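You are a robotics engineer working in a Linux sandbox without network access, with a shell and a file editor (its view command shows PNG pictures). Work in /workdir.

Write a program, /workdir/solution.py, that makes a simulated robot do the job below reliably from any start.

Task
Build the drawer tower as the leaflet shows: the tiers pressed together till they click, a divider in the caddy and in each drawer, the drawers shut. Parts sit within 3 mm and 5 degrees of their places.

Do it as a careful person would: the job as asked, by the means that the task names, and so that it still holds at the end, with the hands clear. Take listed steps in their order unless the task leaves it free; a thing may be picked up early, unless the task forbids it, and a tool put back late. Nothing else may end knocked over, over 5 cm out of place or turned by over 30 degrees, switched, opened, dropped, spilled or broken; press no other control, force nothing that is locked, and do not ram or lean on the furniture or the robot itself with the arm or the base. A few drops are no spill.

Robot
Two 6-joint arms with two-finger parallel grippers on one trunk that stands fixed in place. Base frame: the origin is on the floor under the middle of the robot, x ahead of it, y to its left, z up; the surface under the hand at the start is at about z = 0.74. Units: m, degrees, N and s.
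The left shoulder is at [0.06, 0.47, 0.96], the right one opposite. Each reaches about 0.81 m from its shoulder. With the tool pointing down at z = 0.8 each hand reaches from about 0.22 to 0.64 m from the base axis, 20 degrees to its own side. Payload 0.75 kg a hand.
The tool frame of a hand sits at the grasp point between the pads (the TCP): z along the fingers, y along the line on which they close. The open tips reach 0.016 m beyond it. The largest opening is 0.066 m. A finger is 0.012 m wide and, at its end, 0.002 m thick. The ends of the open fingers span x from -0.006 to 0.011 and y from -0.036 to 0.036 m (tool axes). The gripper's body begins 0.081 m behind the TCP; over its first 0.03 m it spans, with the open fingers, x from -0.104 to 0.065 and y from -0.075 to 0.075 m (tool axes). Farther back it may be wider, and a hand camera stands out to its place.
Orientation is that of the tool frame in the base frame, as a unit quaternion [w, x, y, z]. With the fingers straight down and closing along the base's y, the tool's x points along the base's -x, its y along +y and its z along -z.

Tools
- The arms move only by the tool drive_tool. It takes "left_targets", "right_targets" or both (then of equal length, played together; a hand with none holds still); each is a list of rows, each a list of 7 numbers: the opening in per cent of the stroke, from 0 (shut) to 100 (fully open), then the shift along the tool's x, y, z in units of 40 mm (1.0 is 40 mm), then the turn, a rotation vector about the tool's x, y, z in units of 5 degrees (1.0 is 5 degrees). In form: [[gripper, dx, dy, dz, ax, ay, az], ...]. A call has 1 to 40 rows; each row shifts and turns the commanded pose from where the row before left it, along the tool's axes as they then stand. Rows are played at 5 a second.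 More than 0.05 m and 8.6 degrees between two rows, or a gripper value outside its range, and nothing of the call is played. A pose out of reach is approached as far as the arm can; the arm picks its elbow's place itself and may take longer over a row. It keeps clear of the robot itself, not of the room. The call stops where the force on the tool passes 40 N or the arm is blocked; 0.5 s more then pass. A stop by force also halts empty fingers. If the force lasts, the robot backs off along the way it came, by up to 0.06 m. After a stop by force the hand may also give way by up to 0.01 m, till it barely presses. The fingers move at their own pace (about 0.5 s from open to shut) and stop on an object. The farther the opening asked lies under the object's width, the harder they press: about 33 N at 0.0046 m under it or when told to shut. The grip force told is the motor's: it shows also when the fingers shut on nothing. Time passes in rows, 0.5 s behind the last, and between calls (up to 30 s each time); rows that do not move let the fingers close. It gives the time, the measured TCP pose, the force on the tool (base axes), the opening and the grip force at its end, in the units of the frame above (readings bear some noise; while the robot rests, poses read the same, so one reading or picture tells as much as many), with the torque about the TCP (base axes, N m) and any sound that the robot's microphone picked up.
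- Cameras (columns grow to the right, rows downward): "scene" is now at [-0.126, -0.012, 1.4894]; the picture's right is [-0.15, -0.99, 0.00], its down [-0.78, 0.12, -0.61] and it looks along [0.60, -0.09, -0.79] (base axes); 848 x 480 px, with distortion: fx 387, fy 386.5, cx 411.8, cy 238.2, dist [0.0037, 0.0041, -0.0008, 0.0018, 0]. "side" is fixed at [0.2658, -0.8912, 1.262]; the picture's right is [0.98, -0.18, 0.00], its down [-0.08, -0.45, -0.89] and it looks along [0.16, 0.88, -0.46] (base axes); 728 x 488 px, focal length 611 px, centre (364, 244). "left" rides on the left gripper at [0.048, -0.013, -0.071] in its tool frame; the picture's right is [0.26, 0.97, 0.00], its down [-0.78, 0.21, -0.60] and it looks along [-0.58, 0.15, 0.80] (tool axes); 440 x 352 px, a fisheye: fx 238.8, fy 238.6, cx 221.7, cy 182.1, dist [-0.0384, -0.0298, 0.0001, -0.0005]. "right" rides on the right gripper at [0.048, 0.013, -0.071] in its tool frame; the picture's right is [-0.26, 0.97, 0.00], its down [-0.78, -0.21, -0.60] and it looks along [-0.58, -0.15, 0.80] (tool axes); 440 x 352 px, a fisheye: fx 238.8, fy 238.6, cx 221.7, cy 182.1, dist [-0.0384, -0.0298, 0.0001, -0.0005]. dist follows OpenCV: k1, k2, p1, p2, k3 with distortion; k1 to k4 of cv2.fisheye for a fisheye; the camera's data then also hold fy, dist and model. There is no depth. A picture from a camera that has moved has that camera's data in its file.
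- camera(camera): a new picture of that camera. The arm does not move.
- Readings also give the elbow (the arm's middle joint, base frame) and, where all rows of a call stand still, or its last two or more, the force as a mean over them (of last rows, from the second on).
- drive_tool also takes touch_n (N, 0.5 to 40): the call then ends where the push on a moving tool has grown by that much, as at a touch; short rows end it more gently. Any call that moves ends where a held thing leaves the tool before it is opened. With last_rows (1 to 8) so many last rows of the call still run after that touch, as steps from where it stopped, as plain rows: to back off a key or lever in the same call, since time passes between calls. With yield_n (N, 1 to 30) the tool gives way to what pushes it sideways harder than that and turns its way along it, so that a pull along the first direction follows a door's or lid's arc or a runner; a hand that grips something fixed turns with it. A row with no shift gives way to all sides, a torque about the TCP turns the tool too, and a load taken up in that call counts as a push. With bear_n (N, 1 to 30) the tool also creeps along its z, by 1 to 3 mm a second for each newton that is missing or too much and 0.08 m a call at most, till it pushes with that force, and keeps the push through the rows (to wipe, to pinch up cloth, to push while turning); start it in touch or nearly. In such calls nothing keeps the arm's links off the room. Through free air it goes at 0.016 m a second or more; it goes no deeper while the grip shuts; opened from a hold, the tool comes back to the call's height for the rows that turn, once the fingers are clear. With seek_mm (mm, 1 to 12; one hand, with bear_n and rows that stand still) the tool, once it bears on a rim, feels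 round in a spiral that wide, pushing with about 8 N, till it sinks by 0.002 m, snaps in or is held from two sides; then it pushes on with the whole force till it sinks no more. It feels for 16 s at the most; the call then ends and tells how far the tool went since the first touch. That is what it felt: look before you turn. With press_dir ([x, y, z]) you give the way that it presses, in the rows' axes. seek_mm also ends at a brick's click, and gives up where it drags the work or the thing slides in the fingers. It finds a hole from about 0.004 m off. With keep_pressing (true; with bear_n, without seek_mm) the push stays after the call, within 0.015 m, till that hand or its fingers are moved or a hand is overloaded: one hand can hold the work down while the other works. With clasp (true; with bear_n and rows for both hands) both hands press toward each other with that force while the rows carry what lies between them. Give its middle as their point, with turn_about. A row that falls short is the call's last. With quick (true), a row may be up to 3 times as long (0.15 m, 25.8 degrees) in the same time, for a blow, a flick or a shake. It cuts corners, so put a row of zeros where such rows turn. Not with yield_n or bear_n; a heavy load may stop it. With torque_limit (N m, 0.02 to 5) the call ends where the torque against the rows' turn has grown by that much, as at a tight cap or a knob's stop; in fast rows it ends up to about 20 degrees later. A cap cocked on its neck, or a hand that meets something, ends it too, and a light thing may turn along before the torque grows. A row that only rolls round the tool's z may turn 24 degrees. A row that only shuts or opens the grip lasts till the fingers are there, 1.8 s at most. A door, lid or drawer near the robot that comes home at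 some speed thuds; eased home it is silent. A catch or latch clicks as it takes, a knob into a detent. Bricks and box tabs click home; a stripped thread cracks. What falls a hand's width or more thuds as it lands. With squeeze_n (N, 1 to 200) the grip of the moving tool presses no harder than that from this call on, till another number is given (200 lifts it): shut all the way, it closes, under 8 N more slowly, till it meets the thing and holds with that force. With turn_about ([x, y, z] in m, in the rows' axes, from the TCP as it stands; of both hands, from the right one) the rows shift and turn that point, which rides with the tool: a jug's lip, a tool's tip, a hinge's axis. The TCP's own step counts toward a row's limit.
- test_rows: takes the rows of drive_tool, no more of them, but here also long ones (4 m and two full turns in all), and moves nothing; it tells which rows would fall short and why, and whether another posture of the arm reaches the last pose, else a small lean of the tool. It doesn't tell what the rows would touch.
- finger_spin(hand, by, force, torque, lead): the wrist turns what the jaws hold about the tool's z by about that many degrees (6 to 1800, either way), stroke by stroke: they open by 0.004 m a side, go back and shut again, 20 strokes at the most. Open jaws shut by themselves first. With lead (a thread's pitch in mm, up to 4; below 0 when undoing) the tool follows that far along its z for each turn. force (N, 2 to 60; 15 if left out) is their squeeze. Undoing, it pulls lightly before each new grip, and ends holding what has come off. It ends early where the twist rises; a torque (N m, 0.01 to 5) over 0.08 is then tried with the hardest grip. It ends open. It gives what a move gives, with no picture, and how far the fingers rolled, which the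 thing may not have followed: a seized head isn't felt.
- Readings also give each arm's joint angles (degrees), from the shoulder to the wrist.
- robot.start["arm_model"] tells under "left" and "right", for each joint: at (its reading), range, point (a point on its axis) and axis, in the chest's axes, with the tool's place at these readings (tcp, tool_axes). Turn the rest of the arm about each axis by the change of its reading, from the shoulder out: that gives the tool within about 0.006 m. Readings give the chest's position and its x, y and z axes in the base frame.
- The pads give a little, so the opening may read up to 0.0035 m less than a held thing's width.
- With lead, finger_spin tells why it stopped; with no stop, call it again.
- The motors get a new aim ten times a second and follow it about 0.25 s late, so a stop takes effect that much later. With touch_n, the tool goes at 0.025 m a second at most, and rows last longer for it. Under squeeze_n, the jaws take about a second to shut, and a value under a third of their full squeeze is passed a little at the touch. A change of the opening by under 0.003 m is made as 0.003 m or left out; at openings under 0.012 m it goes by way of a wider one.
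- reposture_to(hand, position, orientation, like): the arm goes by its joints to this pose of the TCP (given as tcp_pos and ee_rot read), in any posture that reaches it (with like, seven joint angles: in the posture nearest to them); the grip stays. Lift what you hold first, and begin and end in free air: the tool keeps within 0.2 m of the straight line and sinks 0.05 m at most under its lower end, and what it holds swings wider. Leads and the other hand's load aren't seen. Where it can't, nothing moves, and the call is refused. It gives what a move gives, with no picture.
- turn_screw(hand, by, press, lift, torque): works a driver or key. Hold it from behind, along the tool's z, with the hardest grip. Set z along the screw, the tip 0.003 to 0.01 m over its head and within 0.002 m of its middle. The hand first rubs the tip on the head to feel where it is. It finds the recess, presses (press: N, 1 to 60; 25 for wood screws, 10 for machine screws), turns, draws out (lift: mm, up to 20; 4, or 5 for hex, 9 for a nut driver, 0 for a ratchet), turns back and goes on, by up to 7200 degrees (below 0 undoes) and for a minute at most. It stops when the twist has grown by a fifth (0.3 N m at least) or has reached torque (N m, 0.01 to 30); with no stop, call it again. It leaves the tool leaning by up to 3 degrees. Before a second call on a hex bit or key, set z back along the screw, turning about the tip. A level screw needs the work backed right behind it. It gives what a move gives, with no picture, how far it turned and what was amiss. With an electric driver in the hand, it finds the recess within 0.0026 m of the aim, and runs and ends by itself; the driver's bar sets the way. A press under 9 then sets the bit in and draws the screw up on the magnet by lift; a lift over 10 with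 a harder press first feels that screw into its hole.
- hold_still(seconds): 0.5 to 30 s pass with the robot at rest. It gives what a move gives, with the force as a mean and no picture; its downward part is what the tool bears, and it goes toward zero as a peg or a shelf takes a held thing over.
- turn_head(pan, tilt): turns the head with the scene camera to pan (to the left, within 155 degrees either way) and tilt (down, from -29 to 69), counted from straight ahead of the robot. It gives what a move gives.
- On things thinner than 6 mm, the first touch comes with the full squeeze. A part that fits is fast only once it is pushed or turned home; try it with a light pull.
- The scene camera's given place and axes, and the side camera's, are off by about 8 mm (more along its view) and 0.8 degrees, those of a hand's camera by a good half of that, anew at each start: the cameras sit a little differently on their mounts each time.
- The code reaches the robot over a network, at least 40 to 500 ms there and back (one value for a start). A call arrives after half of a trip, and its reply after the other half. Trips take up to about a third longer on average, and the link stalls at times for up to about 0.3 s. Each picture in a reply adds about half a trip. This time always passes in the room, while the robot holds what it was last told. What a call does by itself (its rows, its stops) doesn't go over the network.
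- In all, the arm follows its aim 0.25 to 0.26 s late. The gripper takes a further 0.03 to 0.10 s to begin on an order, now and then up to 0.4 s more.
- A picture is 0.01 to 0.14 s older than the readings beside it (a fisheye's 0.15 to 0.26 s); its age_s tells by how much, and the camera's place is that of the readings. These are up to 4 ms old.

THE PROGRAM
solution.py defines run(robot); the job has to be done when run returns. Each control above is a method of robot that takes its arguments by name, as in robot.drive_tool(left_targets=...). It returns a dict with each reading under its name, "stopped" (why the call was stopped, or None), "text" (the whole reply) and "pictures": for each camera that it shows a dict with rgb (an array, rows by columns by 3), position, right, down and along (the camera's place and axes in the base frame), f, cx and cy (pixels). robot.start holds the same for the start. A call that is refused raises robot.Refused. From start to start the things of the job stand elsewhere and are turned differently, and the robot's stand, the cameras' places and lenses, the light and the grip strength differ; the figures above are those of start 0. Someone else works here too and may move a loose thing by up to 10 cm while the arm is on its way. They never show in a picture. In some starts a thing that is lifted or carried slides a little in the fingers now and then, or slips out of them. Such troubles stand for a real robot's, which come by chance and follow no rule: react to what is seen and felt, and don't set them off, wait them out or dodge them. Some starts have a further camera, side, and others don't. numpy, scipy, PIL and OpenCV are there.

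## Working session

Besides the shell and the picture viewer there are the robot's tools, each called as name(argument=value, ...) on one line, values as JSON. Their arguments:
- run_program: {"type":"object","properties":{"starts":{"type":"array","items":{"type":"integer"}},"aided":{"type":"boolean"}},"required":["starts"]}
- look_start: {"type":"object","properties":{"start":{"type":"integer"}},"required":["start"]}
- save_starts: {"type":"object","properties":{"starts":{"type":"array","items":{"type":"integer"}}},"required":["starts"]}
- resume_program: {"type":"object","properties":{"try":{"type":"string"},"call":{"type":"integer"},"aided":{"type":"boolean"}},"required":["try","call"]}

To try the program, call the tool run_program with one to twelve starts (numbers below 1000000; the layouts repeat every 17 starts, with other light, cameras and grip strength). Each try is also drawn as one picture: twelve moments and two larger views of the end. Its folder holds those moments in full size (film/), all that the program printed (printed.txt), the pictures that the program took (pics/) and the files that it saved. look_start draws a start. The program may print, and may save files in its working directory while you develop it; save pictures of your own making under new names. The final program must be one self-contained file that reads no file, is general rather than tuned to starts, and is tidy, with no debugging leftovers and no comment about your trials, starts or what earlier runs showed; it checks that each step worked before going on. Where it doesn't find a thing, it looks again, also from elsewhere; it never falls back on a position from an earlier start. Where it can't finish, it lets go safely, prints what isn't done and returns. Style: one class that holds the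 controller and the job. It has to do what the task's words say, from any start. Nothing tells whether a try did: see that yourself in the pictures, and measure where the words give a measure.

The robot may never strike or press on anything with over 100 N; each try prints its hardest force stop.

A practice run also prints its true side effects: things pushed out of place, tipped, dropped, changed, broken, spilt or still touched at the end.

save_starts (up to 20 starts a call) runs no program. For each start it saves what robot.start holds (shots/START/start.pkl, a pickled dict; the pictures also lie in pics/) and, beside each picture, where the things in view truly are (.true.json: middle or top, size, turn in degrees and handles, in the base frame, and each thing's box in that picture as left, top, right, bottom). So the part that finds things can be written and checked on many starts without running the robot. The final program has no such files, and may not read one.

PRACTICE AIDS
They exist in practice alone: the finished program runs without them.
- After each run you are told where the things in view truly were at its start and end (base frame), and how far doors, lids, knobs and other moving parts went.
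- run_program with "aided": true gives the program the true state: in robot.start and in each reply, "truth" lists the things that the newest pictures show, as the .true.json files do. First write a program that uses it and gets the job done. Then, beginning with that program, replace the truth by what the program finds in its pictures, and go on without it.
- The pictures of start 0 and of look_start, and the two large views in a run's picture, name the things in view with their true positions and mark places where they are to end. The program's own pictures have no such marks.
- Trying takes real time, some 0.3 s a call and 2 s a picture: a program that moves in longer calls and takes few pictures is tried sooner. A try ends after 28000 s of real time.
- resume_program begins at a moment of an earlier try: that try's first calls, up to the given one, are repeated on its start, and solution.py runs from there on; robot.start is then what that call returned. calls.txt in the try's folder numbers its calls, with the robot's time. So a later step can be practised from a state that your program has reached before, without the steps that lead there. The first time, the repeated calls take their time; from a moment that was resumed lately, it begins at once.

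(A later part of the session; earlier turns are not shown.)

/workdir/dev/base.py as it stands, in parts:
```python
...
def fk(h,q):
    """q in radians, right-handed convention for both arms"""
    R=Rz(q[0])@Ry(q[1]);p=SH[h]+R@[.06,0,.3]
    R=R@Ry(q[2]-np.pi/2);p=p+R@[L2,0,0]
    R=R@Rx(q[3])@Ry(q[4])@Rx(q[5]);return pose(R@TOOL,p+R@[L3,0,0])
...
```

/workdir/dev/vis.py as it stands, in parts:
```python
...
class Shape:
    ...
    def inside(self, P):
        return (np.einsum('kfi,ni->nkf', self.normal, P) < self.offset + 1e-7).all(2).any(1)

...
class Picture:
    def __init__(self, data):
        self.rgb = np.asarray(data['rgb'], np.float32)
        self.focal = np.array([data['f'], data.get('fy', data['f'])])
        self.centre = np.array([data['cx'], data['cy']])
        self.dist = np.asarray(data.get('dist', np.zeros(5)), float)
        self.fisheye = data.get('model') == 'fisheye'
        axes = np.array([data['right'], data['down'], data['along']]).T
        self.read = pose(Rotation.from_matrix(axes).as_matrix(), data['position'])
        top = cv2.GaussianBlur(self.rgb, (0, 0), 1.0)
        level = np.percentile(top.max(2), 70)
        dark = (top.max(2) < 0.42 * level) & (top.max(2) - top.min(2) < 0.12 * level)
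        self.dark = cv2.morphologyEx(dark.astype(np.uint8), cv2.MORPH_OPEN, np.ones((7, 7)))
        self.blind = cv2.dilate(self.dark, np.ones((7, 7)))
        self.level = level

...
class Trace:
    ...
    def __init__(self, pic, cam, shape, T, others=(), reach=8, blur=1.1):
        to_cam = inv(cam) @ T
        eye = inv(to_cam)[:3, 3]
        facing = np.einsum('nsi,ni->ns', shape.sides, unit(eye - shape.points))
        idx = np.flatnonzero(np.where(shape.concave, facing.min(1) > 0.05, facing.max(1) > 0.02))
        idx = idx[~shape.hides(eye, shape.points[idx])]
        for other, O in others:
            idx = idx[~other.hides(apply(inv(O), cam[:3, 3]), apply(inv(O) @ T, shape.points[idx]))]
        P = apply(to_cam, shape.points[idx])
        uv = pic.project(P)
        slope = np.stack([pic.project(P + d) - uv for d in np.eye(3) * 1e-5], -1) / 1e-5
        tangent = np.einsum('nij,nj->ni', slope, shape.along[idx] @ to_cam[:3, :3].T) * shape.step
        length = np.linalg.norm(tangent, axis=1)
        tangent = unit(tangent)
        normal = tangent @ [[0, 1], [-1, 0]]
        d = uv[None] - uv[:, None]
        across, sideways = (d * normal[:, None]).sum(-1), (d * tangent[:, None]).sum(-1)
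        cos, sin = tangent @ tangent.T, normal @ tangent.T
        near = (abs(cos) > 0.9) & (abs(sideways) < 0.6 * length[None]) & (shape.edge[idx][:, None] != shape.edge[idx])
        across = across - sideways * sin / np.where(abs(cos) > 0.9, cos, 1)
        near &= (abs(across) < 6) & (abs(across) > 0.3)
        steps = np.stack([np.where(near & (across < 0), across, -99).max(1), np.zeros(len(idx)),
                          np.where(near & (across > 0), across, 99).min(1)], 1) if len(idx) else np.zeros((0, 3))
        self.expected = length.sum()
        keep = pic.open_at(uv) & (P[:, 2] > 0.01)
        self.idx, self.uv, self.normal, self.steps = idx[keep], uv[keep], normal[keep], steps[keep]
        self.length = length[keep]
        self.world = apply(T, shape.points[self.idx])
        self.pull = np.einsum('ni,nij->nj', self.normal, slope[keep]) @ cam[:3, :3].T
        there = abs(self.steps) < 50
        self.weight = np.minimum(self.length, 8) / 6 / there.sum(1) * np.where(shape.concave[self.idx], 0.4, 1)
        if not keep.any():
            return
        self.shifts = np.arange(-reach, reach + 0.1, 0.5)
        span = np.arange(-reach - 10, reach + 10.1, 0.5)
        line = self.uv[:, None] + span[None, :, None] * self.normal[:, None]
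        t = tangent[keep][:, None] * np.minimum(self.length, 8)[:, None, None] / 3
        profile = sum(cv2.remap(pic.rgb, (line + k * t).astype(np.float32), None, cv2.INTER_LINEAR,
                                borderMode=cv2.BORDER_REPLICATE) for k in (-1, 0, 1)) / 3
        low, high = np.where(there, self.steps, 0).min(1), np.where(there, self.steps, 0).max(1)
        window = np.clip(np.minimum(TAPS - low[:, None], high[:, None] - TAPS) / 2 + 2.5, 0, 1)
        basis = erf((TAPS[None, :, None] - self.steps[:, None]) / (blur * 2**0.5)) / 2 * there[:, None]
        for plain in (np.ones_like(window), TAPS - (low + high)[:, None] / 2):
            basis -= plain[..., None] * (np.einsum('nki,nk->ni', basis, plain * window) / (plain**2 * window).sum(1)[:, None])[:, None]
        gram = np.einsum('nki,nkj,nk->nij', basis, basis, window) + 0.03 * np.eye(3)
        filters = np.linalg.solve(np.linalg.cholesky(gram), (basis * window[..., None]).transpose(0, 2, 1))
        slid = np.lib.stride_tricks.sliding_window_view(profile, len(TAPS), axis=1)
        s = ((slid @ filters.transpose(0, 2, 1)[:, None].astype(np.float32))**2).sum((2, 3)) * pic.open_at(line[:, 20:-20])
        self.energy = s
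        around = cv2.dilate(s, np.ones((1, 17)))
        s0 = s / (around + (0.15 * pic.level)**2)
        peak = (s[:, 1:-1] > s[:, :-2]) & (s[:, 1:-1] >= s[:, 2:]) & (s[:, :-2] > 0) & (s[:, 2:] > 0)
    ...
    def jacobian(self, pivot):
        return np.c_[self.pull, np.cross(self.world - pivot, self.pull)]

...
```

View /workdir/tmp/a.png

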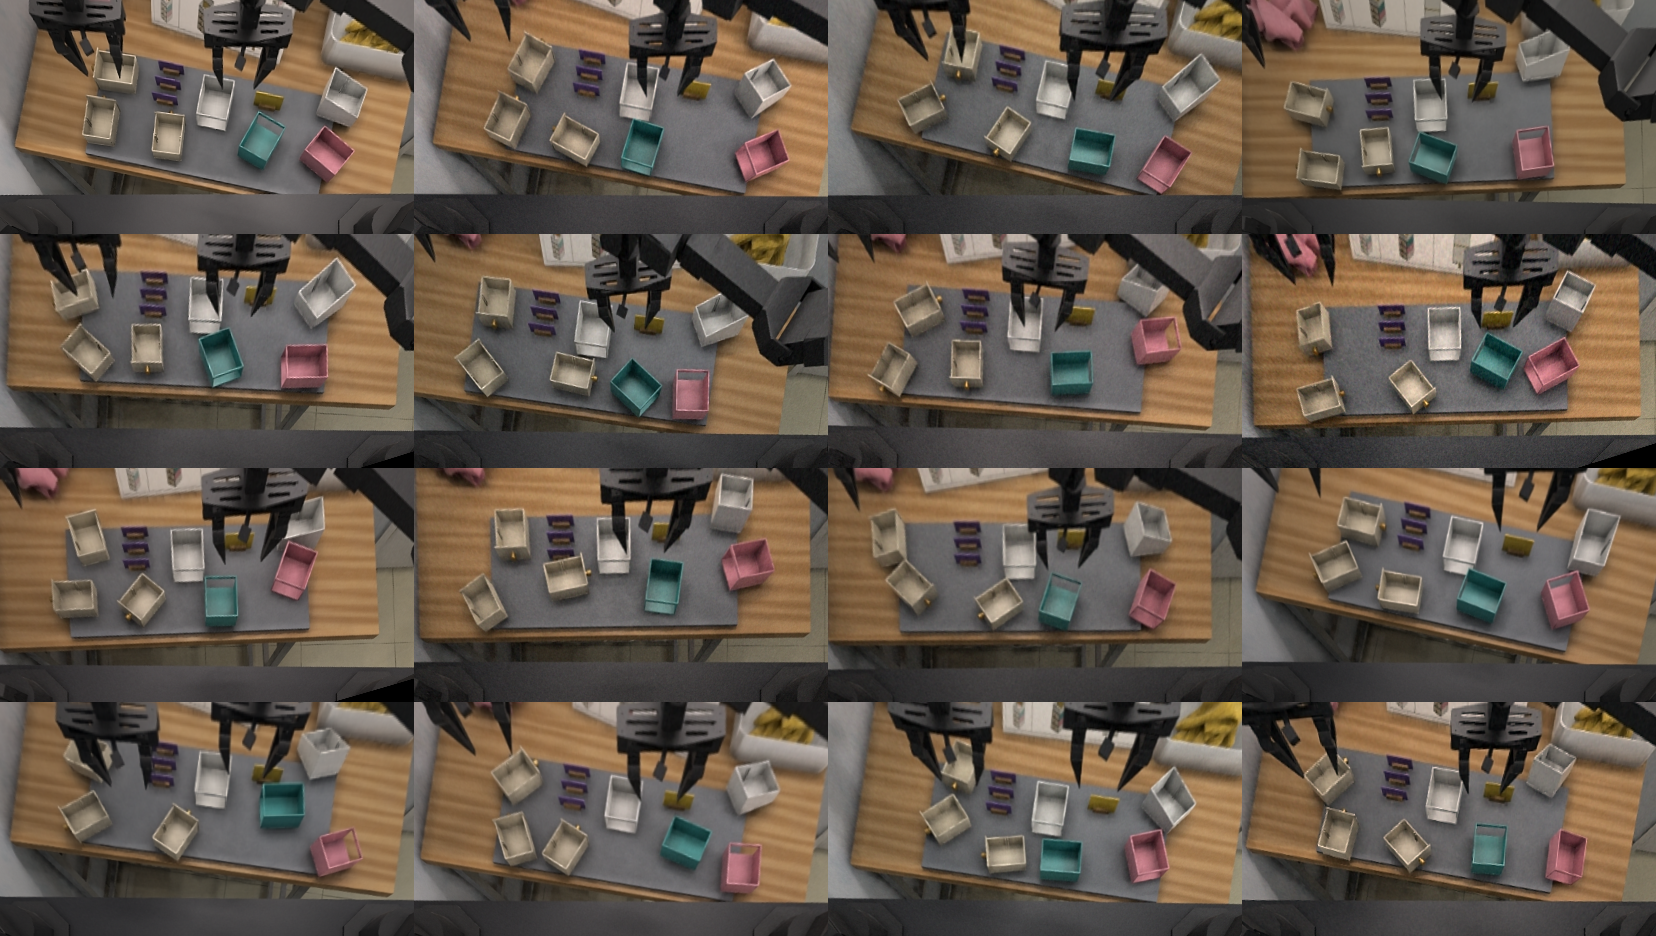

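```bash
mkdir -p /workdir/dev/src; cd /workdir/dev/src; cat > 1_geometry.py <<'EOF'
"""Builds the drawer tower of the leaflet with two soft arms.

The head camera finds the parts and the hand cameras measure them by fitting their edges. A Kalman filter
joins these fits into one picture of the parts, the joints' offsets and the cameras' mounts. One arm brings a
part to its place while the other watches, and every step is looked at before the next one begins.

Poses are 4 x 4 matrices in metres, and small steps are (shift, rotation vector) in the axes of the thing moved.
"""
import itertools
from types import SimpleNamespace as Record

import cv2
import numpy as np
from scipy.ndimage import grey_dilation
from scipy.spatial.distance import cdist
from scipy.spatial.transform import Rotation
from scipy.special import erf

MM, DEG = 0.001, np.pi / 180
HANDS = ('left', 'right')
OTHER = {'left': 'right', 'right': 'left'}


# ---------------------------------------------------------------- poses

def pose(R=np.eye(3), p=(0, 0, 0)):
    T = np.eye(4)
    T[:3, :3], T[:3, 3] = R, p
    return T


def shift(x=0, y=0, z=0):
    return pose(p=(x, y, z))


def turn(axis, angle):
    """A turn about the x, y or z axis, in radians."""
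    i, j = {'x': (1, 2), 'y': (2, 0), 'z': (0, 1)}[axis]
    T = np.eye(4)
    T[i, i] = T[j, j] = np.cos(angle)
    T[j, i], T[i, j] = np.sin(angle), -np.sin(angle)
    return T


def inv(T):
    return pose(T[:3, :3].T, -T[:3, :3].T @ T[:3, 3])


def apply(T, points):
    return np.asarray(points) @ T[:3, :3].T + T[:3, 3]


def unit(v):
    return v / (np.linalg.norm(v, axis=-1, keepdims=True) + 1e-12)


def nudge(T, step):
    return T @ pose(cv2.Rodrigues(np.array(step[3:], float))[0], step[:3])


def gap(A, B):
    """The step that nudges A onto B."""
    D = inv(A) @ B
    return np.r_[D[:3, 3], Rotation.from_matrix(D[:3, :3]).as_rotvec()]


def adjoint(T):
    """Carries a small step from the axes of T to those in which T is given."""
    R, (x, y, z) = T[:3, :3], T[:3, 3]
    return np.block([[R, np.array([[0, -z, y], [z, 0, -x], [-y, x, 0]]) @ R], [np.zeros((3, 3)), R]])


def spread(mm, degrees):
    """Six amounts for a step, from one or three numbers each for the shift and the turn."""
    return np.r_[np.ones(3) * mm * MM, np.ones(3) * degrees * DEG]


def heading(T):
    return np.arctan2(T[1, 0], T[0, 0])


# ---------------------------------------------------------------- the robot

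SHOULDER = {'left': np.array([0.06, 0.47, 0.96]), 'right': np.array([0.06, -0.47, 0.96])}
JOINT_SIGNS = {'left': np.array([-1, 1, 1, -1, 1, -1]), 'right': np.ones(6)}
LINKS = (('z', shift()), ('y', shift(0.06, 0, 0.3) @ turn('y', -np.pi / 2)), ('y', shift(0.3)),
         ('x', shift()), ('y', shift()), ('x', shift(0.1997) @ turn('y', np.pi / 2)))
LOWEST, HIGHEST = np.array([[-120, -80, 27, -150, 14, -170], [120, 66, 160, 150, 118, 170]]) * DEG
SAG = np.array([0, -0.33, 0.15, 0, -0.12, 0]) * DEG           # a joint's aim less its angle, without friction
SLACK = np.array([0.13, 0.87, 0.42, 0.33, 0.33, 0.27]) * DEG  # how far friction keeps a joint behind its aim
OFFSET = np.array([1, 1, 1, 2.2, 2.2, 2.2]) * DEG             # lasting error of a joint's reading
WANDER = np.array([0.2, 0.3, 0.3, 0.35, 0.35, 0.35]) * DEG    # the part of that error that changes with posture
STROKE = 66 * MM
TIP = np.array([4.5, 0, 15]) * MM
DOWN = turn('y', np.pi)


def chain(hand, q):
    """The tool's pose at the joint angles q, and each joint's place and axis."""
    T, places, axes = pose(p=SHOULDER[hand]), [], []
    for angle, (axis, link) in zip(q, LINKS):
        places.append(T[:3, 3])
        axes.append(T[:3, 'xyz'.index(axis)])
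        T = T @ turn(axis, angle) @ link
    return T, np.array(places), np.array(axes)


def joints(hand, T):
    """The joint angles that put the tool at T; beyond its reach the arm comes out stretched."""
    upper, bend = np.hypot(0.3, 0.06), np.arctan2(0.06, 0.3)
    w = (T @ inv(LINKS[5][1]))[:3, 3] - SHOULDER[hand]
    elbow = np.arccos(np.clip((w @ w - upper**2 - 0.3**2) / (2 * upper * 0.3), -1, 1))
    waist = np.arctan2(w[1], w[0])
    lift = np.arctan2(np.hypot(*w[:2]), w[2]) - np.arctan2(0.3 * np.sin(elbow), upper + 0.3 * np.cos(elbow)) - bend
    M = inv(turn('z', waist) @ turn('y', lift + elbow + bend - np.pi / 2)) @ T @ turn('y', -np.pi / 2)
    return np.array([waist, lift, elbow + bend, np.arctan2(M[1, 0], -M[2, 0]),
                     np.arccos(np.clip(M[0, 0], -1, 1)), np.arctan2(M[0, 1], M[0, 2])])


def leeway(q):
    """How far the posture is from the nearest limit of a joint."""
    return np.minimum(q - LOWEST, HIGHEST - q).min()


def finger_edge(back, front, outer):
    """A point on an edge of the finger on the +y side, so many mm back from its tip, with the jaws shut."""
    x = 9.2 + 0.223 * back if front else -0.185 * back
    return np.array([x, outer * min(2.5 + 0.375 * back, 32), 15 - back]) * MM


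FINGER = np.array([finger_edge(back, *edge) for back in (*range(0, 48, 6), *range(48, 97, 12))
                   for edge in itertools.product((0, 1), repeat=2)])
PALM = np.array([(x, y, z, 5) for x in (-25, 0, 25) for y in range(-72, 73, 24) for z in (-84, -110)]
                + [(x, y, -100, 20) for x in (-86, -60, -35) for y in (-15, 15)]
                + [(48, y, z, 18) for y in (-13, 13) for z in (-82, -100)]
                + [(x, 0, z, 40) for x in (-75, -35, 0) for z in (-130, -165)] + [(0, 0, -200, 45)]) * MM


def hand_spheres(opening):
    """Spheres (centre and radius) that stand for a hand, in its tool's axes."""
    finger = np.c_[FINGER + [0, opening / 2, 0], np.zeros(len(FINGER))]
    return np.vstack([finger, finger * [1, -1, 1, 1], PALM])


def arm_spheres(places):
    shoulder, elbow, wrist = places[1:4]
    return np.c_[np.vstack([np.linspace(shoulder, elbow, 6), np.linspace(elbow, wrist, 7)]), np.full(13, 0.05)]


# ---------------------------------------------------------------- the parts

FACES = np.array([[0, 1, 3, 2], [4, 6, 7, 5], [0, 4, 5, 1], [2, 3, 7, 6], [0, 2, 6, 4], [1, 5, 7, 3]])
EDGES = [(*sorted(set(FACES[f]) & set(FACES[g])), f, g) for f in range(6) for g in range(f) if f // 2 != g // 2]


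def block(x0, x1, y0, y1, z0, z1, z1_back=None):
    """The corners of a block given in mm; its top may slope up to the back."""
    corners = np.array(list(itertools.product(sorted((x0, x1)), (y0, y1), (z0, z1))), float)
    if z1_back is not None:
        corners[[3, 7], 2] = z1_back
    return corners * MM


def make_shape(blocks, plain=(), step=3 * MM):
    """A union of blocks with points along its edges; plain blocks hide what is behind them but give no edges."""
    corners = np.array([*blocks, *plain])
    quads = corners[:, FACES]
    normal = unit(np.cross(quads[:, :, 2] - quads[:, :, 0], quads[:, :, 3] - quads[:, :, 1]))
    offset = (normal * quads[:, :, 0]).sum(-1)
    rows = []
    for k, (a, b, f, g) in itertools.product(range(len(blocks)), EDGES):
        length = np.linalg.norm(corners[k, b] - corners[k, a])
        n = int(length / step + 0.3) if length > 1.5 * step else 0
        rows += [(k, a, b, f, g, (i + 0.5) / n) for i in range(n)]
    rows = np.array(rows)
    k, a, b, f, g = rows[:, :5].astype(int).T
    along = corners[k, b] - corners[k, a]
    points, nf, ng = corners[k, a] + along * rows[:, 5:], normal[k, f], normal[k, g]
    past_f, past_g, across = ((np.einsum('kfi,ni->nkf', normal, points + 0.2 * MM * d) < offset + 1e-7).all(2).any(1)
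                              for d in (nf - ng, ng - nf, nf + ng))
    concave = across & (past_f != past_g)
    keep = concave | ~(past_f | past_g | across)
    sides = np.stack([np.where(past_f[:, None], -nf, nf), np.where(past_g[:, None], -ng, ng)], 1)
    return Record(normal=normal, offset=offset, low=corners.min(1), high=corners.max(1), step=step,
                  points=points[keep], along=unit(along)[keep], sides=sides[keep], concave=concave[keep],
                  edge=(k * 64 + a * 8 + b)[keep])


def hides(shape, eye, points):
    """Tells for each point whether the shape stands between it and the eye."""
    rate = ((points - eye) @ shape.normal.reshape(-1, 3).T).reshape(len(points), *shape.offset.shape)
    t = (shape.offset - shape.normal @ eye - 0.05 * MM) / np.where(abs(rate) < 1e-12, 1e-12, rate)
    enter, leave = np.where(rate <= -1e-12, t, 0).max(2), np.where(rate > -1e-12, t, 1).min(2)
    return (enter < np.minimum(leave, 1)).any(1)


def ribs(inside, y, top):
    return [block(s * inside, s * (inside - 4.5), y + a, y + a + 2.4, 2.5, top) for s in (-1, 1) for a in (-4.55, 2.15)]


def make_kind(blocks, extras, colour, walls):
    """A kind of part. Walls are (x, y, height of the rim in mm, heading of the wall in degrees) of good grips."""
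    fine, coarse = make_shape(blocks, extras), make_shape([*blocks, *extras], step=7 * MM)
    low, high = fine.low.min(0), fine.high.max(0)
    return Record(fine=fine, coarse=coarse, low=low, high=high, colour=colour, walls=walls)


# Each part has its origin in the middle of its seat, with -y to its front and z up.
TIER, PLUG, FLOOR, HALF_DEPTH = 46 * MM, 5 * MM, 2.5 * MM, 58 * MM
SEAT = [block(-46, 46, -58, 58, 0, 2.5), block(-42.8, 42.8, -54.8, 54.8, -5, 0)]
CASING = SEAT + [block(-46, -43.5, -58, 58, 2.5, 46), block(43.5, 46, -58, 58, 2.5, 46),
                 block(-43.5, 43.5, 55.5, 58, 2.5, 46), block(-43.5, 43.5, -58, -55, 40, 46)]
CADDY = SEAT + [block(-46, -43.5, -58, 58, 2.5, 36, 62), block(43.5, 46, -58, 58, 2.5, 36, 62),
                block(-43.5, 43.5, 55.5, 58, 2.5, 61.4, 62), block(-43.5, 43.5, -58, -55.5, 2.5, 36, 36.6)]
DRAWER = [block(-42, 42, -58, 53, 0, 2.5), block(-42, -40, -58, 53, 2.5, 34), block(40, 42, -58, 53, 2.5, 34),
          block(-40, 40, 51, 53, 2.5, 34), block(-45, 45, -60.6, -58, 0, 40)]
KNOB = [block(-5.5, 5.5, -76.5, -68, 14.5, 25.5), block(-3, 3, -68, -60.6, 17, 23)]
CASING_WALLS = [(0, 56.75, 46, 0)] + [(x, y, 46, 90) for x in (-44.75, 44.75) for y in (0, -20, 20)]

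# Colours are ranges of (log brightness, log red/green, log blue/green) against the grey of the board.
WHITE = ((0.18, 9), (-0.05, 0.09), (-0.09, 0.05))
KINDS = {
    'white casing': make_kind(CASING, [], WHITE, CASING_WALLS),
    'pink casing': make_kind(CASING, [], ((-0.5, 9), (0.28, 9), (-0.08, 0.2)), CASING_WALLS),
    'teal casing': make_kind(CASING, [], ((-9, 9), (-9, -0.18), (-0.2, 0.2)), CASING_WALLS),
    'caddy': make_kind(CADDY, ribs(43.5, 8, 42.5), WHITE,
                       [(0, 56.75, 62, 0), (0, -56.75, 36, 0)]
                       + [(x, y, 49 + 0.224 * y, 90) for x in (-44.75, 44.75) for y in (-18, 32)]),
    'drawer': make_kind(DRAWER, ribs(40, 1, 30.5) + KNOB, ((0.08, 9), (0.03, 0.17), (-0.26, -0.09)),
                        [(x, -59.3, 40, 0) for x in (-21, 21)] + [(0, 52, 34, 0)]
                        + [(x, y, 34, 90) for x in (-41, 41) for y in (-22, 24)]),
    'purple divider': make_kind([block(-38.5, 38.5, -1.5, 1.5, 0, 29)], [], ((-9, 0), (0.08, 9), (0.17, 9)),
                                [(x, 0, 29, 0) for x in (0, -10, 10)]),
    'yellow divider': make_kind([block(-42.5, 42.5, -1.5, 1.5, 0, 46)], [], ((-9, 9), (0, 0.3), (-9, -0.58)),
                                [(x, 0, 46, 0) for x in (0, -10, 10)]),
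    'holder': make_kind([block(-24, 24, 2.3, 8, 0, 11.5), block(-24, 24, -8, -2.3, 0, 11.5)], [], None, []),
}
BOARD = np.array([0.37, 0.165])
BOARD_TOP, BOARD_THICKNESS = 0.753, 13 * MM
EOF
cat > 2_vision.py <<'EOF'


# ---------------------------------------------------------------- vision

TAPS = np.arange(-10, 10.1, 0.5)
BLUR = 1.1
RANDOM = np.random.default_rng(0)


def prepare(data):
    """A picture with its lens, and a mask of where the robot's own black parts fill it."""
    rgb = np.asarray(data['rgb'], np.float32)
    smooth = cv2.GaussianBlur(rgb, (0, 0), 1.0)
    bright = smooth.max(2)
    level = np.percentile(bright, 70)
    dark = (bright < 0.42 * level) & (bright - smooth.min(2) < 0.12 * level)
    blind = cv2.dilate(cv2.morphologyEx(dark.astype(np.uint8), cv2.MORPH_OPEN, np.ones((7, 7))), np.ones((7, 7)))
    blind[:4] = blind[-4:] = blind[:, :4] = blind[:, -4:] = 1
    axes = Rotation.from_matrix(np.array([data['right'], data['down'], data['along']]).T).as_matrix()
    return Record(rgb=rgb, smooth=smooth, level=level, blind=blind, read=pose(axes, data['position']),
                  focal=np.array([data['f'], data.get('fy', data['f'])]), centre=np.array([data['cx'], data['cy']]),
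                  dist=np.asarray(data.get('dist', np.zeros(5)), float), fisheye=data.get('model') == 'fisheye')


def project(pic, points):
    """The pixels of points given in the camera's axes."""
    x, y, z = np.moveaxis(points, -1, 0)
    k = pic.dist
    if pic.fisheye:
        r = np.hypot(x, y) + 1e-12
        t = np.minimum(np.arctan2(r, z), 1.3)
        scale = t * (1 + t**2 * (k[0] + t**2 * (k[1] + t**2 * (k[2] + t**2 * k[3])))) / r
        u, v = x * scale, y * scale
    else:
        x, y = x / np.maximum(z, 1e-3), y / np.maximum(z, 1e-3)
        r2 = np.minimum(x * x + y * y, 3)
        scale = 1 + r2 * (k[0] + r2 * (k[1] + r2 * k[4]))
        u = x * scale + 2 * k[2] * x * y + k[3] * (r2 + 2 * x * x)
        v = y * scale + k[2] * (r2 + 2 * y * y) + 2 * k[3] * x * y
    return np.stack([u, v], -1) * pic.focal + pic.centre


def sample(image, uv):
    return cv2.remap(image, uv.astype(np.float32), None, cv2.INTER_LINEAR, borderMode=cv2.BORDER_REPLICATE)


def in_sight(pic, uv):
    x, y = np.moveaxis(np.rint(uv).astype(int), -1, 0)
    return pic.blind[y.clip(0, len(pic.blind) - 1), x.clip(0, pic.blind.shape[1] - 1)] == 0


def visible_edges(pic, bodies, k):
    """The edge points of body k that the camera can see; bodies are (shape, pose in the camera's axes)."""
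    shape, T = bodies[k]
    facing = np.einsum('nsi,ni->ns', shape.sides, unit(inv(T)[:3, 3] - shape.points))
    points = apply(T, shape.points)
    keep = np.flatnonzero(np.where(shape.concave, facing.min(1) > 0.05, facing.max(1) > 0.02) & (points[:, 2] > 0.01))
    for other, place in bodies:
        back = inv(place)
        keep = keep[~hides(other, back[:3, 3], apply(back, points[keep]))]
    points = points[keep]
    uv = project(pic, points)
    slope = np.stack([project(pic, points + d) - uv for d in np.eye(3) * 1e-5], -1) / 1e-5
    tangent = np.einsum('nij,nj->ni', slope, shape.along[keep] @ T[:3, :3].T) * shape.step
    return points, uv, slope, tangent, shape.concave[keep], shape.edge[keep] + 10000 * k, np.full(len(keep), k)


def trace(pic, bodies, count, reach):
    """Searches across the edges of the first count bodies, up to reach pixels to either side.

    Each edge point is matched together with its nearest parallel neighbours, so that a thin rim counts as one
    feature. The other bodies only hide edges. Gives None if next to nothing is in sight.
    """
    points, uv, slope, tangent, concave, edge, body = map(
        np.concatenate, zip(*(visible_edges(pic, bodies, k) for k in range(len(bodies)))))
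    length, tangent = np.linalg.norm(tangent, axis=1), unit(tangent)
    normal = tangent @ [[0, 1], [-1, 0]]
    own = np.flatnonzero((body < count) & in_sight(pic, uv))
    if len(own) < 8:
        return None
    cos, sin = tangent[own] @ tangent.T, normal[own] @ tangent.T
    sideways, across = (axis[own] @ uv.T - (axis[own] * uv[own]).sum(1)[:, None] for axis in (tangent, normal))
    across -= sideways * sin / np.where(abs(cos) > 0.9, cos, 1)
    near = (abs(cos) > 0.9) & (abs(sideways) < 0.6 * length) & (abs(across) < 6) & (edge[own, None] != edge)
    crowded = (near & (body >= count) & (abs(across) < 3.5)).any(1)
    near &= body < count
    steps = np.c_[np.where(near & (across < -0.3), across, -99).max(1), np.zeros(len(own)),
                  np.where(near & (across > 0.3), across, 99).min(1)]
    there = abs(steps) < 50
    uv, normal, length = uv[own], normal[own], np.minimum(length[own], 8)
    weight = length / 6 / there.sum(1) * np.where(concave[own], 0.4, 1) * np.where(crowded, 0.25, 1)

    low, high = (steps * there).min(1)[:, None], (steps * there).max(1)[:, None]
    window = np.clip(np.minimum(TAPS - low, high - TAPS) / 2 + 2.5, 0, 1)
    basis = erf((TAPS[:, None] - steps[:, None]) / (BLUR * 2**0.5)) / 2 * there[:, None]
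    for trend in (np.ones_like(window), TAPS - (low + high) / 2):
        share = np.einsum('nki,nk->ni', basis, trend * window) / (trend**2 * window).sum(1)[:, None]
        basis -= trend[..., None] * share[:, None]
    weighted = (basis * window[..., None]).transpose(0, 2, 1)
    filters = np.linalg.solve(np.linalg.cholesky(weighted @ basis + 0.03 * np.eye(3)), weighted).astype(np.float32)

    line = uv[:, None] + np.arange(-reach - 10, reach + 10.1, 0.5)[:, None] * normal[:, None]
    aside = (tangent[own] * length[:, None] / 3)[:, None]
    profile = sum(sample(pic.rgb, line + k * aside) for k in (-1, 0, 1)) / 3
    slid = np.lib.stride_tricks.sliding_window_view(profile, len(TAPS), axis=1)
    energy = ((slid @ filters.transpose(0, 2, 1)[:, None])**2).sum((2, 3)) * in_sight(pic, line[:, 20:-20])
    around = cv2.dilate(energy, np.ones((1, 17)))
    score = energy / (around + (0.15 * pic.level)**2) * np.sqrt(energy / (around + 1e-6))
    a, b, c = energy[:, :-2], energy[:, 1:-1], energy[:, 2:]
    heights = score[:, 1:-1] * ((b > a) & (b >= c) & (a > 0) & (c > 0))
    best = np.argsort(-heights, axis=1)[:, :4]
    a, b, c, heights = (np.take_along_axis(v, best, 1) for v in (a, b, c, heights))
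    peaks = (best + 1) / 2 - reach + 0.25 * np.clip((a - c) / np.minimum(a - 2 * b + c, -1e-9), -1, 1)

    root = bodies[0][1]
    pull = np.einsum('ni,nij->nj', normal, slope[own]) @ root[:3, :3]
    return Record(uv=uv, normal=normal, edge=edge[own], weight=weight, score=score, peaks=peaks, heights=heights,
                  reach=reach, jacobian=np.c_[pull, np.cross(apply(inv(root), points[own]), pull)])


def match(found, steps, width):
    """For trial steps of the traced body: where each edge point is drawn to, and how strongly."""
    pull = found.heights * np.exp(-0.5 * ((found.peaks - (steps @ found.jacobian.T)[..., None]) / width)**2)
    total = pull.sum(-1) + 1e-12
    return (pull * found.peaks).sum(-1) / total, found.weight * total / (total + 0.3)


def search(found, mean, covariance, widths, crowd):
    """The step that lays the traced edges best on the picture's, with its worth under the prior."""
    J, prior = found.jacobian, np.linalg.inv(covariance)
    metric = (J.T * found.weight) @ J / found.weight.sum()

    def ranked(steps, score):
        k = np.rint((steps @ J.T + found.reach) * 2).astype(int) + 1
        value = np.pad(score, ((0, 0), (1, 1)))[np.arange(len(J)), k.clip(0, score.shape[1] + 1)] @ found.weight
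        worth = value - 0.5 * (((steps - mean) @ prior) * (steps - mean)).sum(1)
        order = np.argsort(-worth)[:crowd // 15]
        return steps[order], worth[order[0]], value[order[0]]

    def drawn(steps, width):
        target, weight = match(found, steps, width)
        stiffness = (J.T * weight[:, None]) @ J / width**2 + prior
        return np.linalg.solve(stiffness, ((weight * target) @ J / width**2 + prior @ mean)[..., None])[..., 0]

    def scattered(size, width):
        return RANDOM.normal(size=(size, 6)) @ np.linalg.cholesky(np.linalg.inv(6 * metric / width**2 + prior)).T

    steps = np.r_[np.zeros((1, 6)), scattered(2 * crowd, found.reach * 0.8)]
    for width in widths:
        bell = -0.5 * (np.arange(-5 * width, 5 * width + 1)[None] / 2 / width)**2
        score = np.exp(grey_dilation(np.log(found.score + 1e-6), structure=bell))
        steps = ranked(steps, score)[0]
        steps = ranked(np.r_[steps, np.repeat(steps, 15, 0) + scattered(15 * len(steps), width)], score)[0]
        steps = np.r_[steps, drawn(drawn(steps, width), width)]
    for width in (1.2, 1, 0.8, 0.7):
        steps = drawn(steps, width)
    steps, worth, value = ranked(steps, found.score)
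    return steps[0], worth / (found.weight.sum() + 2), value / (found.weight.sum() + 2)


def locate(pic, group, others, guesses, covariance):
    """Fits a rigid group of parts, each (kind, pose in the first one's axes), from one or more guessed poses.

    Gives the best pose in the camera's axes, its score from 0 to 1, and what the edges alone tell about it.
    """
    def traced(T, reach, fine):
        close = fine and np.linalg.norm(T[:3, 3]) < 0.3
        bodies = [(kind.fine if close else kind.coarse, place)
                  for kind, place in [(kind, T @ local) for kind, local in group] + others]
        return trace(pic, bodies, len(group), reach)

    def improved(fits, reach, widths, crowd, keep):
        better = []
        for fit in fits:
            found = traced(fit.T, reach, crowd > 300)
            if found:
                step, worth, score = search(found, gap(fit.T, fit.guess), covariance, widths, crowd)
                better.append(Record(T=nudge(fit.T, step), guess=fit.guess, worth=worth, score=score))
        return sorted(better, key=lambda fit: -fit.worth)[:keep]

    first = traced(guesses[0], 2, False)
    doubt = np.sqrt(((first.jacobian @ covariance) * first.jacobian).sum(1).mean()) if first else 10
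    fits = [Record(T=T, guess=T) for T in guesses]
    if doubt > 9:
        draws = RANDOM.multivariate_normal(np.zeros(6), covariance, int(min(doubt**2 / 16, 40)))
        fits += [Record(T=nudge(T, step), guess=T) for T in guesses for step in draws]
    if doubt > 2.5 or len(fits) > 1:
        fits = improved(fits, int(np.clip(3 * doubt, 8, 22)), (4, 2, 1), 150, 4)
    fits = improved(fits, 10, (3, 2, 1), 600, 1)
    found = fits and traced(fits[0].T, 3, True)
    if not found:
        return None
    fit = fits[0]
    step, _, score = search(found, gap(fit.T, fit.guess), covariance, (), 15)
    target, weight = match(found, step, 0.9)
    _, edge = np.unique(found.edge, return_inverse=True)
    model_error = 0.25 * MM * np.linalg.norm(found.jacobian[:, :3], axis=1)
    weight = weight / (0.5**2 + (0.35**2 + model_error**2) * np.bincount(edge, weight)[edge] / 2)
    J = found.jacobian.T * weight
    return Record(T=nudge(fit.T, step), score=score, size=found.weight.sum(), found=found, step=step,
                  information=J @ found.jacobian, evidence=J @ (target - found.jacobian @ step))


def locate_fingertips(pic, mount, opening):
    """How far the fingertips lie, in the tool's axes, from where the camera's given mount puts them."""
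    runs = (((30, 0, 0), (0, 0, 0), 10), ((0, 0, 0), (0, 1, 0), 6), ((0, 1, 1), (30, 1, 1), 12))
    points, along = [], []
    for side, (a, b, n) in itertools.product((-1, 1), runs):
        a, b = ((finger_edge(*end) + [0, opening / 2, 0]) * [1, side, 1] for end in (a, b))
        points += [a + (b - a) * (i + 0.5) / n for i in range(n)]
        along += [(b - a) * side] * n
    points, view = np.array(points), inv(mount)
    outward = unit(project(pic, apply(view, points + 0.01 * np.array(along))) - project(pic, apply(view, points)))
    outward = outward @ [[0, -1], [1, 0]]
    light = np.clip(pic.smooth.max(2) / pic.level, 0.2, 0.75)
    best = np.zeros(3)
    for scatter, width in ((6, 5), (2, 3), (1, 2), (0.4, 1.5), (0.15, 1.5)):
        trials = best + RANDOM.normal(size=(2000, 3)) * scatter * MM
        uv = project(pic, apply(view, points + trials[:, None]))
        contrast = (sample(light, uv + width * outward) - sample(light, uv - width * outward)).mean(1)
        best = trials[contrast.argmax()]
    return best, contrast.max()


CELL = 3 * MM
GROUND = np.stack(np.meshgrid(np.arange(0.12, 0.85, CELL), np.arange(-0.66, 0.66, CELL), indexing='ij'), -1)


def colour_map(pic, camera, height):
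    """The picture laid on a level plane, as colours against the grey of the board."""
    uv = project(pic, apply(inv(camera), np.dstack([GROUND, np.full(GROUND.shape[:2], height)])))
    seen = np.log(sample(pic.smooth, uv) + 6)
    middle = (abs(GROUND[..., 0] - 0.43) < 0.1) & (abs(GROUND[..., 1]) < 0.25)
    seen -= np.median(seen[middle], 0)
    return np.dstack([seen.mean(2), seen[..., 0] - seen[..., 1], seen[..., 2] - seen[..., 1]])


def coloured(colours, ranges):
    low, high = np.array(ranges).T
    return ((colours > low) & (colours < high)).all(-1).astype(np.float32)


def blobs(mask, radius, count):
    """The places where a mask has patches of about that radius, the clearest first."""
    inner, outer = (cv2.GaussianBlur(mask, (0, 0), k * radius / CELL) for k in (0.55, 1.2))
    reach = np.minimum(*(np.linalg.norm(GROUND - SHOULDER[hand][:2], axis=-1) for hand in HANDS))
    strength, places = (inner - outer) * (reach < 0.8), []
    while len(places) < count and strength.max() > 0.06:
        places.append(GROUND[np.unravel_index(strength.argmax(), strength.shape)])
        strength[np.linalg.norm(GROUND - places[-1], axis=-1) < 1.6 * radius] = 0
    return places


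def find_board(colours):
    """The board's pose: the rectangle of its size that has grey inside its border and wood outside."""
    grey = coloured(colours, ((-0.4, 0.2), (-0.08, 0.08), (-0.08, 0.08)))
    wood = coloured(colours, ((-0.6, 0.6), (0.14, 0.4), (-0.55, -0.2)))
    offsets = np.stack(np.meshgrid(*[np.arange(-136, 137) * CELL] * 2, indexing='ij'), -1)
    best = (-np.inf, None)
    for angle in np.arange(-120, -59, 1.5) * DEG:
        outside = (abs(offsets @ turn('z', angle)[:2, :2]) - BOARD).max(-1)
        kernel = ((outside < 0) & (outside > -0.03)) * 1.0 - ((outside > 0) & (outside < 0.015))
        fit = cv2.filter2D(grey - wood, -1, kernel, borderType=cv2.BORDER_CONSTANT)
        if fit.max() > best[0]:
            best = fit.max(), shift(*GROUND[np.unravel_index(fit.argmax(), fit.shape)], BOARD_TOP) @ turn('z', angle)
    return best[1]
EOF
cd /workdir; cat dev/src/1_geometry.py dev/src/2_vision.py > tmp/core.py; cat > tmp/t1.py <<'EOF'
import sys;sys.path[:0]=['dev','tmp']
from core import *
import base,pickle,json,time
np.set_printoptions(precision=3,suppress=True,linewidth=170)
q=np.array([.5,.3,1.2,.4,1.1,-.7]);T=chain('left',q)[0];print(abs(T-base.fk('left',q)).max(),joints('left',T)-q)
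for i in range(int(sys.argv[1]),int(sys.argv[2])):
    s=pickle.load(open(f'shots/{i}/start.pkl','rb'));p=prepare(s['pictures']['scene']);tr=json.load(open(f'shots/{i}/pics/000_scene.true.json'))['things']
    t=time.time();B=find_board(colour_map(p,p.read,.753));b=[x for x in tr if 'board' in x['name']][0]
    print(i,'board',B[:2,3]-b['centre'][:2],heading(B)/DEG-b['yaw'],time.time()-t)
    col=colour_map(p,p.read,.775)
    for name,k in KINDS.items():
        if not k.colour:continue
        div='divider' in name;out=[];t=time.time()
        for xy in blobs(coloured(col,k.colour),.025 if div else .05,5 if name in('drawer','purple divider') else 4 if k.colour==WHITE else 2):
            G=[inv(p.read)@shift(*xy,.753-k.low[2])@turn('z',a*DEG) for a in range(0,180 if div else 360,20)]
            f=locate(p,[(k,pose())]+[(KINDS['holder'],pose())]*div,[],G,np.diag(spread([10,10,3],[2,2,8])**2))
            if not f:continue
            W=p.read@f.T;c=apply(W,[0,-.011*(name=='drawer'),0]);x=min(tr,key=lambda x:np.linalg.norm(c[:2]-x['centre'][:2])+('board' in x['name']))
            d=np.linalg.norm(c[:2]-x['centre'][:2])
            out.append(f"{f.score:.2f}/{f.size:.0f} "+(f"{x['name'].split()[-2][:5]} {d*1e3:.0f}mm {(heading(W)/DEG-x['yaw']+180)%360-180:.0f}" if d<.06 else '--'))
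        print('  ',name[:6],' | '.join(out),f'{time.time()-t:.1f}s')
EOF
python tmp/t1.py 0 4
```

```text
2.220446049250313e-16 [ 0.  0. -0. -0.  0.  0.]
0 board [0.008 0.017] 0.0 0.4071671962738037
   white  0.81/42 white 8mm 2 | 0.24/30 -- | 0.58/42 brush 12mm -4 | 0.31/24 -- 0.9s
   pink c 0.70/54 pink 16mm -178 | 0.35/40 -- 0.5s
   teal c 0.64/48 teal 9mm -178 | 0.40/45 yello 56mm 3 0.5s
   caddy 0.67/49 white 11mm 1 | 0.25/34 -- | 0.74/44 brush 13mm -1 | 0.31/23 -- 1.0s
   drawer 0.67/46 cream 8mm 1 | 0.35/46 -- | 0.63/53 cream 7mm 1 | 0.57/40 cream 5mm -0 | 0.31/31 -- 1.2s
   purple 0.42/14 purpl 22mm -178 | 0.41/10 purpl 21mm 126 | 0.58/13 purpl 7mm 180 | 0.48/13 purpl 15mm -134 | 0.61/13 purpl 8mm -180 0.4s
   yellow 0.51/13 -- | 0.61/17 yello 11mm -180 0.2s
1 board [ 0.008 -0.019] -0.5 0.37400341033935547
   white  0.76/40 white 22mm 1 | 0.49/55 brush 26mm -6 | 0.35/28 -- | 0.21/51 -- 0.9s
   pink c 0.69/68 pink 24mm 180 | 0.42/26 -- 0.5s
   teal c 0.74/45 teal 20mm 0 | 0.37/45 -- 0.5s
   caddy 0.72/38 white 22mm 0 | 0.75/51 brush 26mm -1 | 0.31/25 -- | 0.20/55 -- 1.0s
   drawer 0.29/65 -- | 0.66/47 cream 22mm -0 | 0.71/54 cream 20mm -0 | 0.71/54 cream 17mm -1 | 0.22/60 -- 1.3s
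   purple 0.61/15 purpl 23mm -180 | 0.37/13 purpl 40mm -121 | 0.43/13 purpl 35mm -137 | 0.38/11 purpl 23mm 139 | 0.37/15 purpl 27mm 179 0.4s
   yellow 0.57/14 yello 26mm 180 | 0.48/7 -- 0.1s
2 board [ 0.011 -0.01 ] 0.5 0.3344869613647461
   white  0.79/34 white 16mm 0 | 0.58/43 brush 18mm 4 | 0.56/20 -- | 0.18/64 -- 0.9s
   pink c 0.79/51 pink 18mm -1 | 0.60/61 pink 53mm 179 0.6s
   teal c 0.77/39 teal 18mm 179 | 0.23/48 -- 0.5s
   caddy 0.71/39 white 19mm 0 | 0.73/44 brush 22mm 1 | 0.53/18 -- | 0.18/72 -- 1.0s
   drawer 0.63/46 cream 17mm 1 | 0.56/32 cream 18mm 2 | 0.67/40 cream 15mm 0 | 0.50/14 -- | 0.42/31 -- 1.2s
   purple 0.61/13 purpl 18mm -178 | 0.42/11 purpl 34mm -119 | 0.57/13 purpl 20mm -178 | 0.42/10 purpl 37mm -116 | 0.44/11 purpl 19mm 166 0.4s
   yellow 0.63/14 yello 22mm -180 | 0.45/16 -- 0.2s
3 board [-0.012 -0.001] -1.5 0.3735523223876953
   white  0.79/34 white 10mm -0 | 0.49/37 brush 18mm 6 | 0.47/35 -- | 0.41/35 -- 1.0s
   pink c 0.70/53 pink 12mm -1 | 0.46/31 -- 0.5s
   teal c 0.61/41 teal 7mm -1 | 0.45/38 -- 0.6s
   caddy 0.68/41 white 7mm 0 | 0.49/38 brush 16mm 3 | 0.50/35 -- | 0.44/34 -- 1.2s
   drawer 0.64/39 cream 4mm 0 | 0.66/43 cream 4mm -0 | 0.62/40 cream 4mm -1 | 0.31/56 -- | 0.29/51 -- 1.4s
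   purple 0.43/11 purpl 19mm -132 | 0.39/13 purpl 16mm -175 | 0.45/11 purpl 20mm -131 | 0.40/10 purpl 16mm 126 | 0.43/11 purpl 11mm 166 0.4s
   yellow 0.39/11 yello 22mm -171 | 0.39/14 -- 0.2s
```

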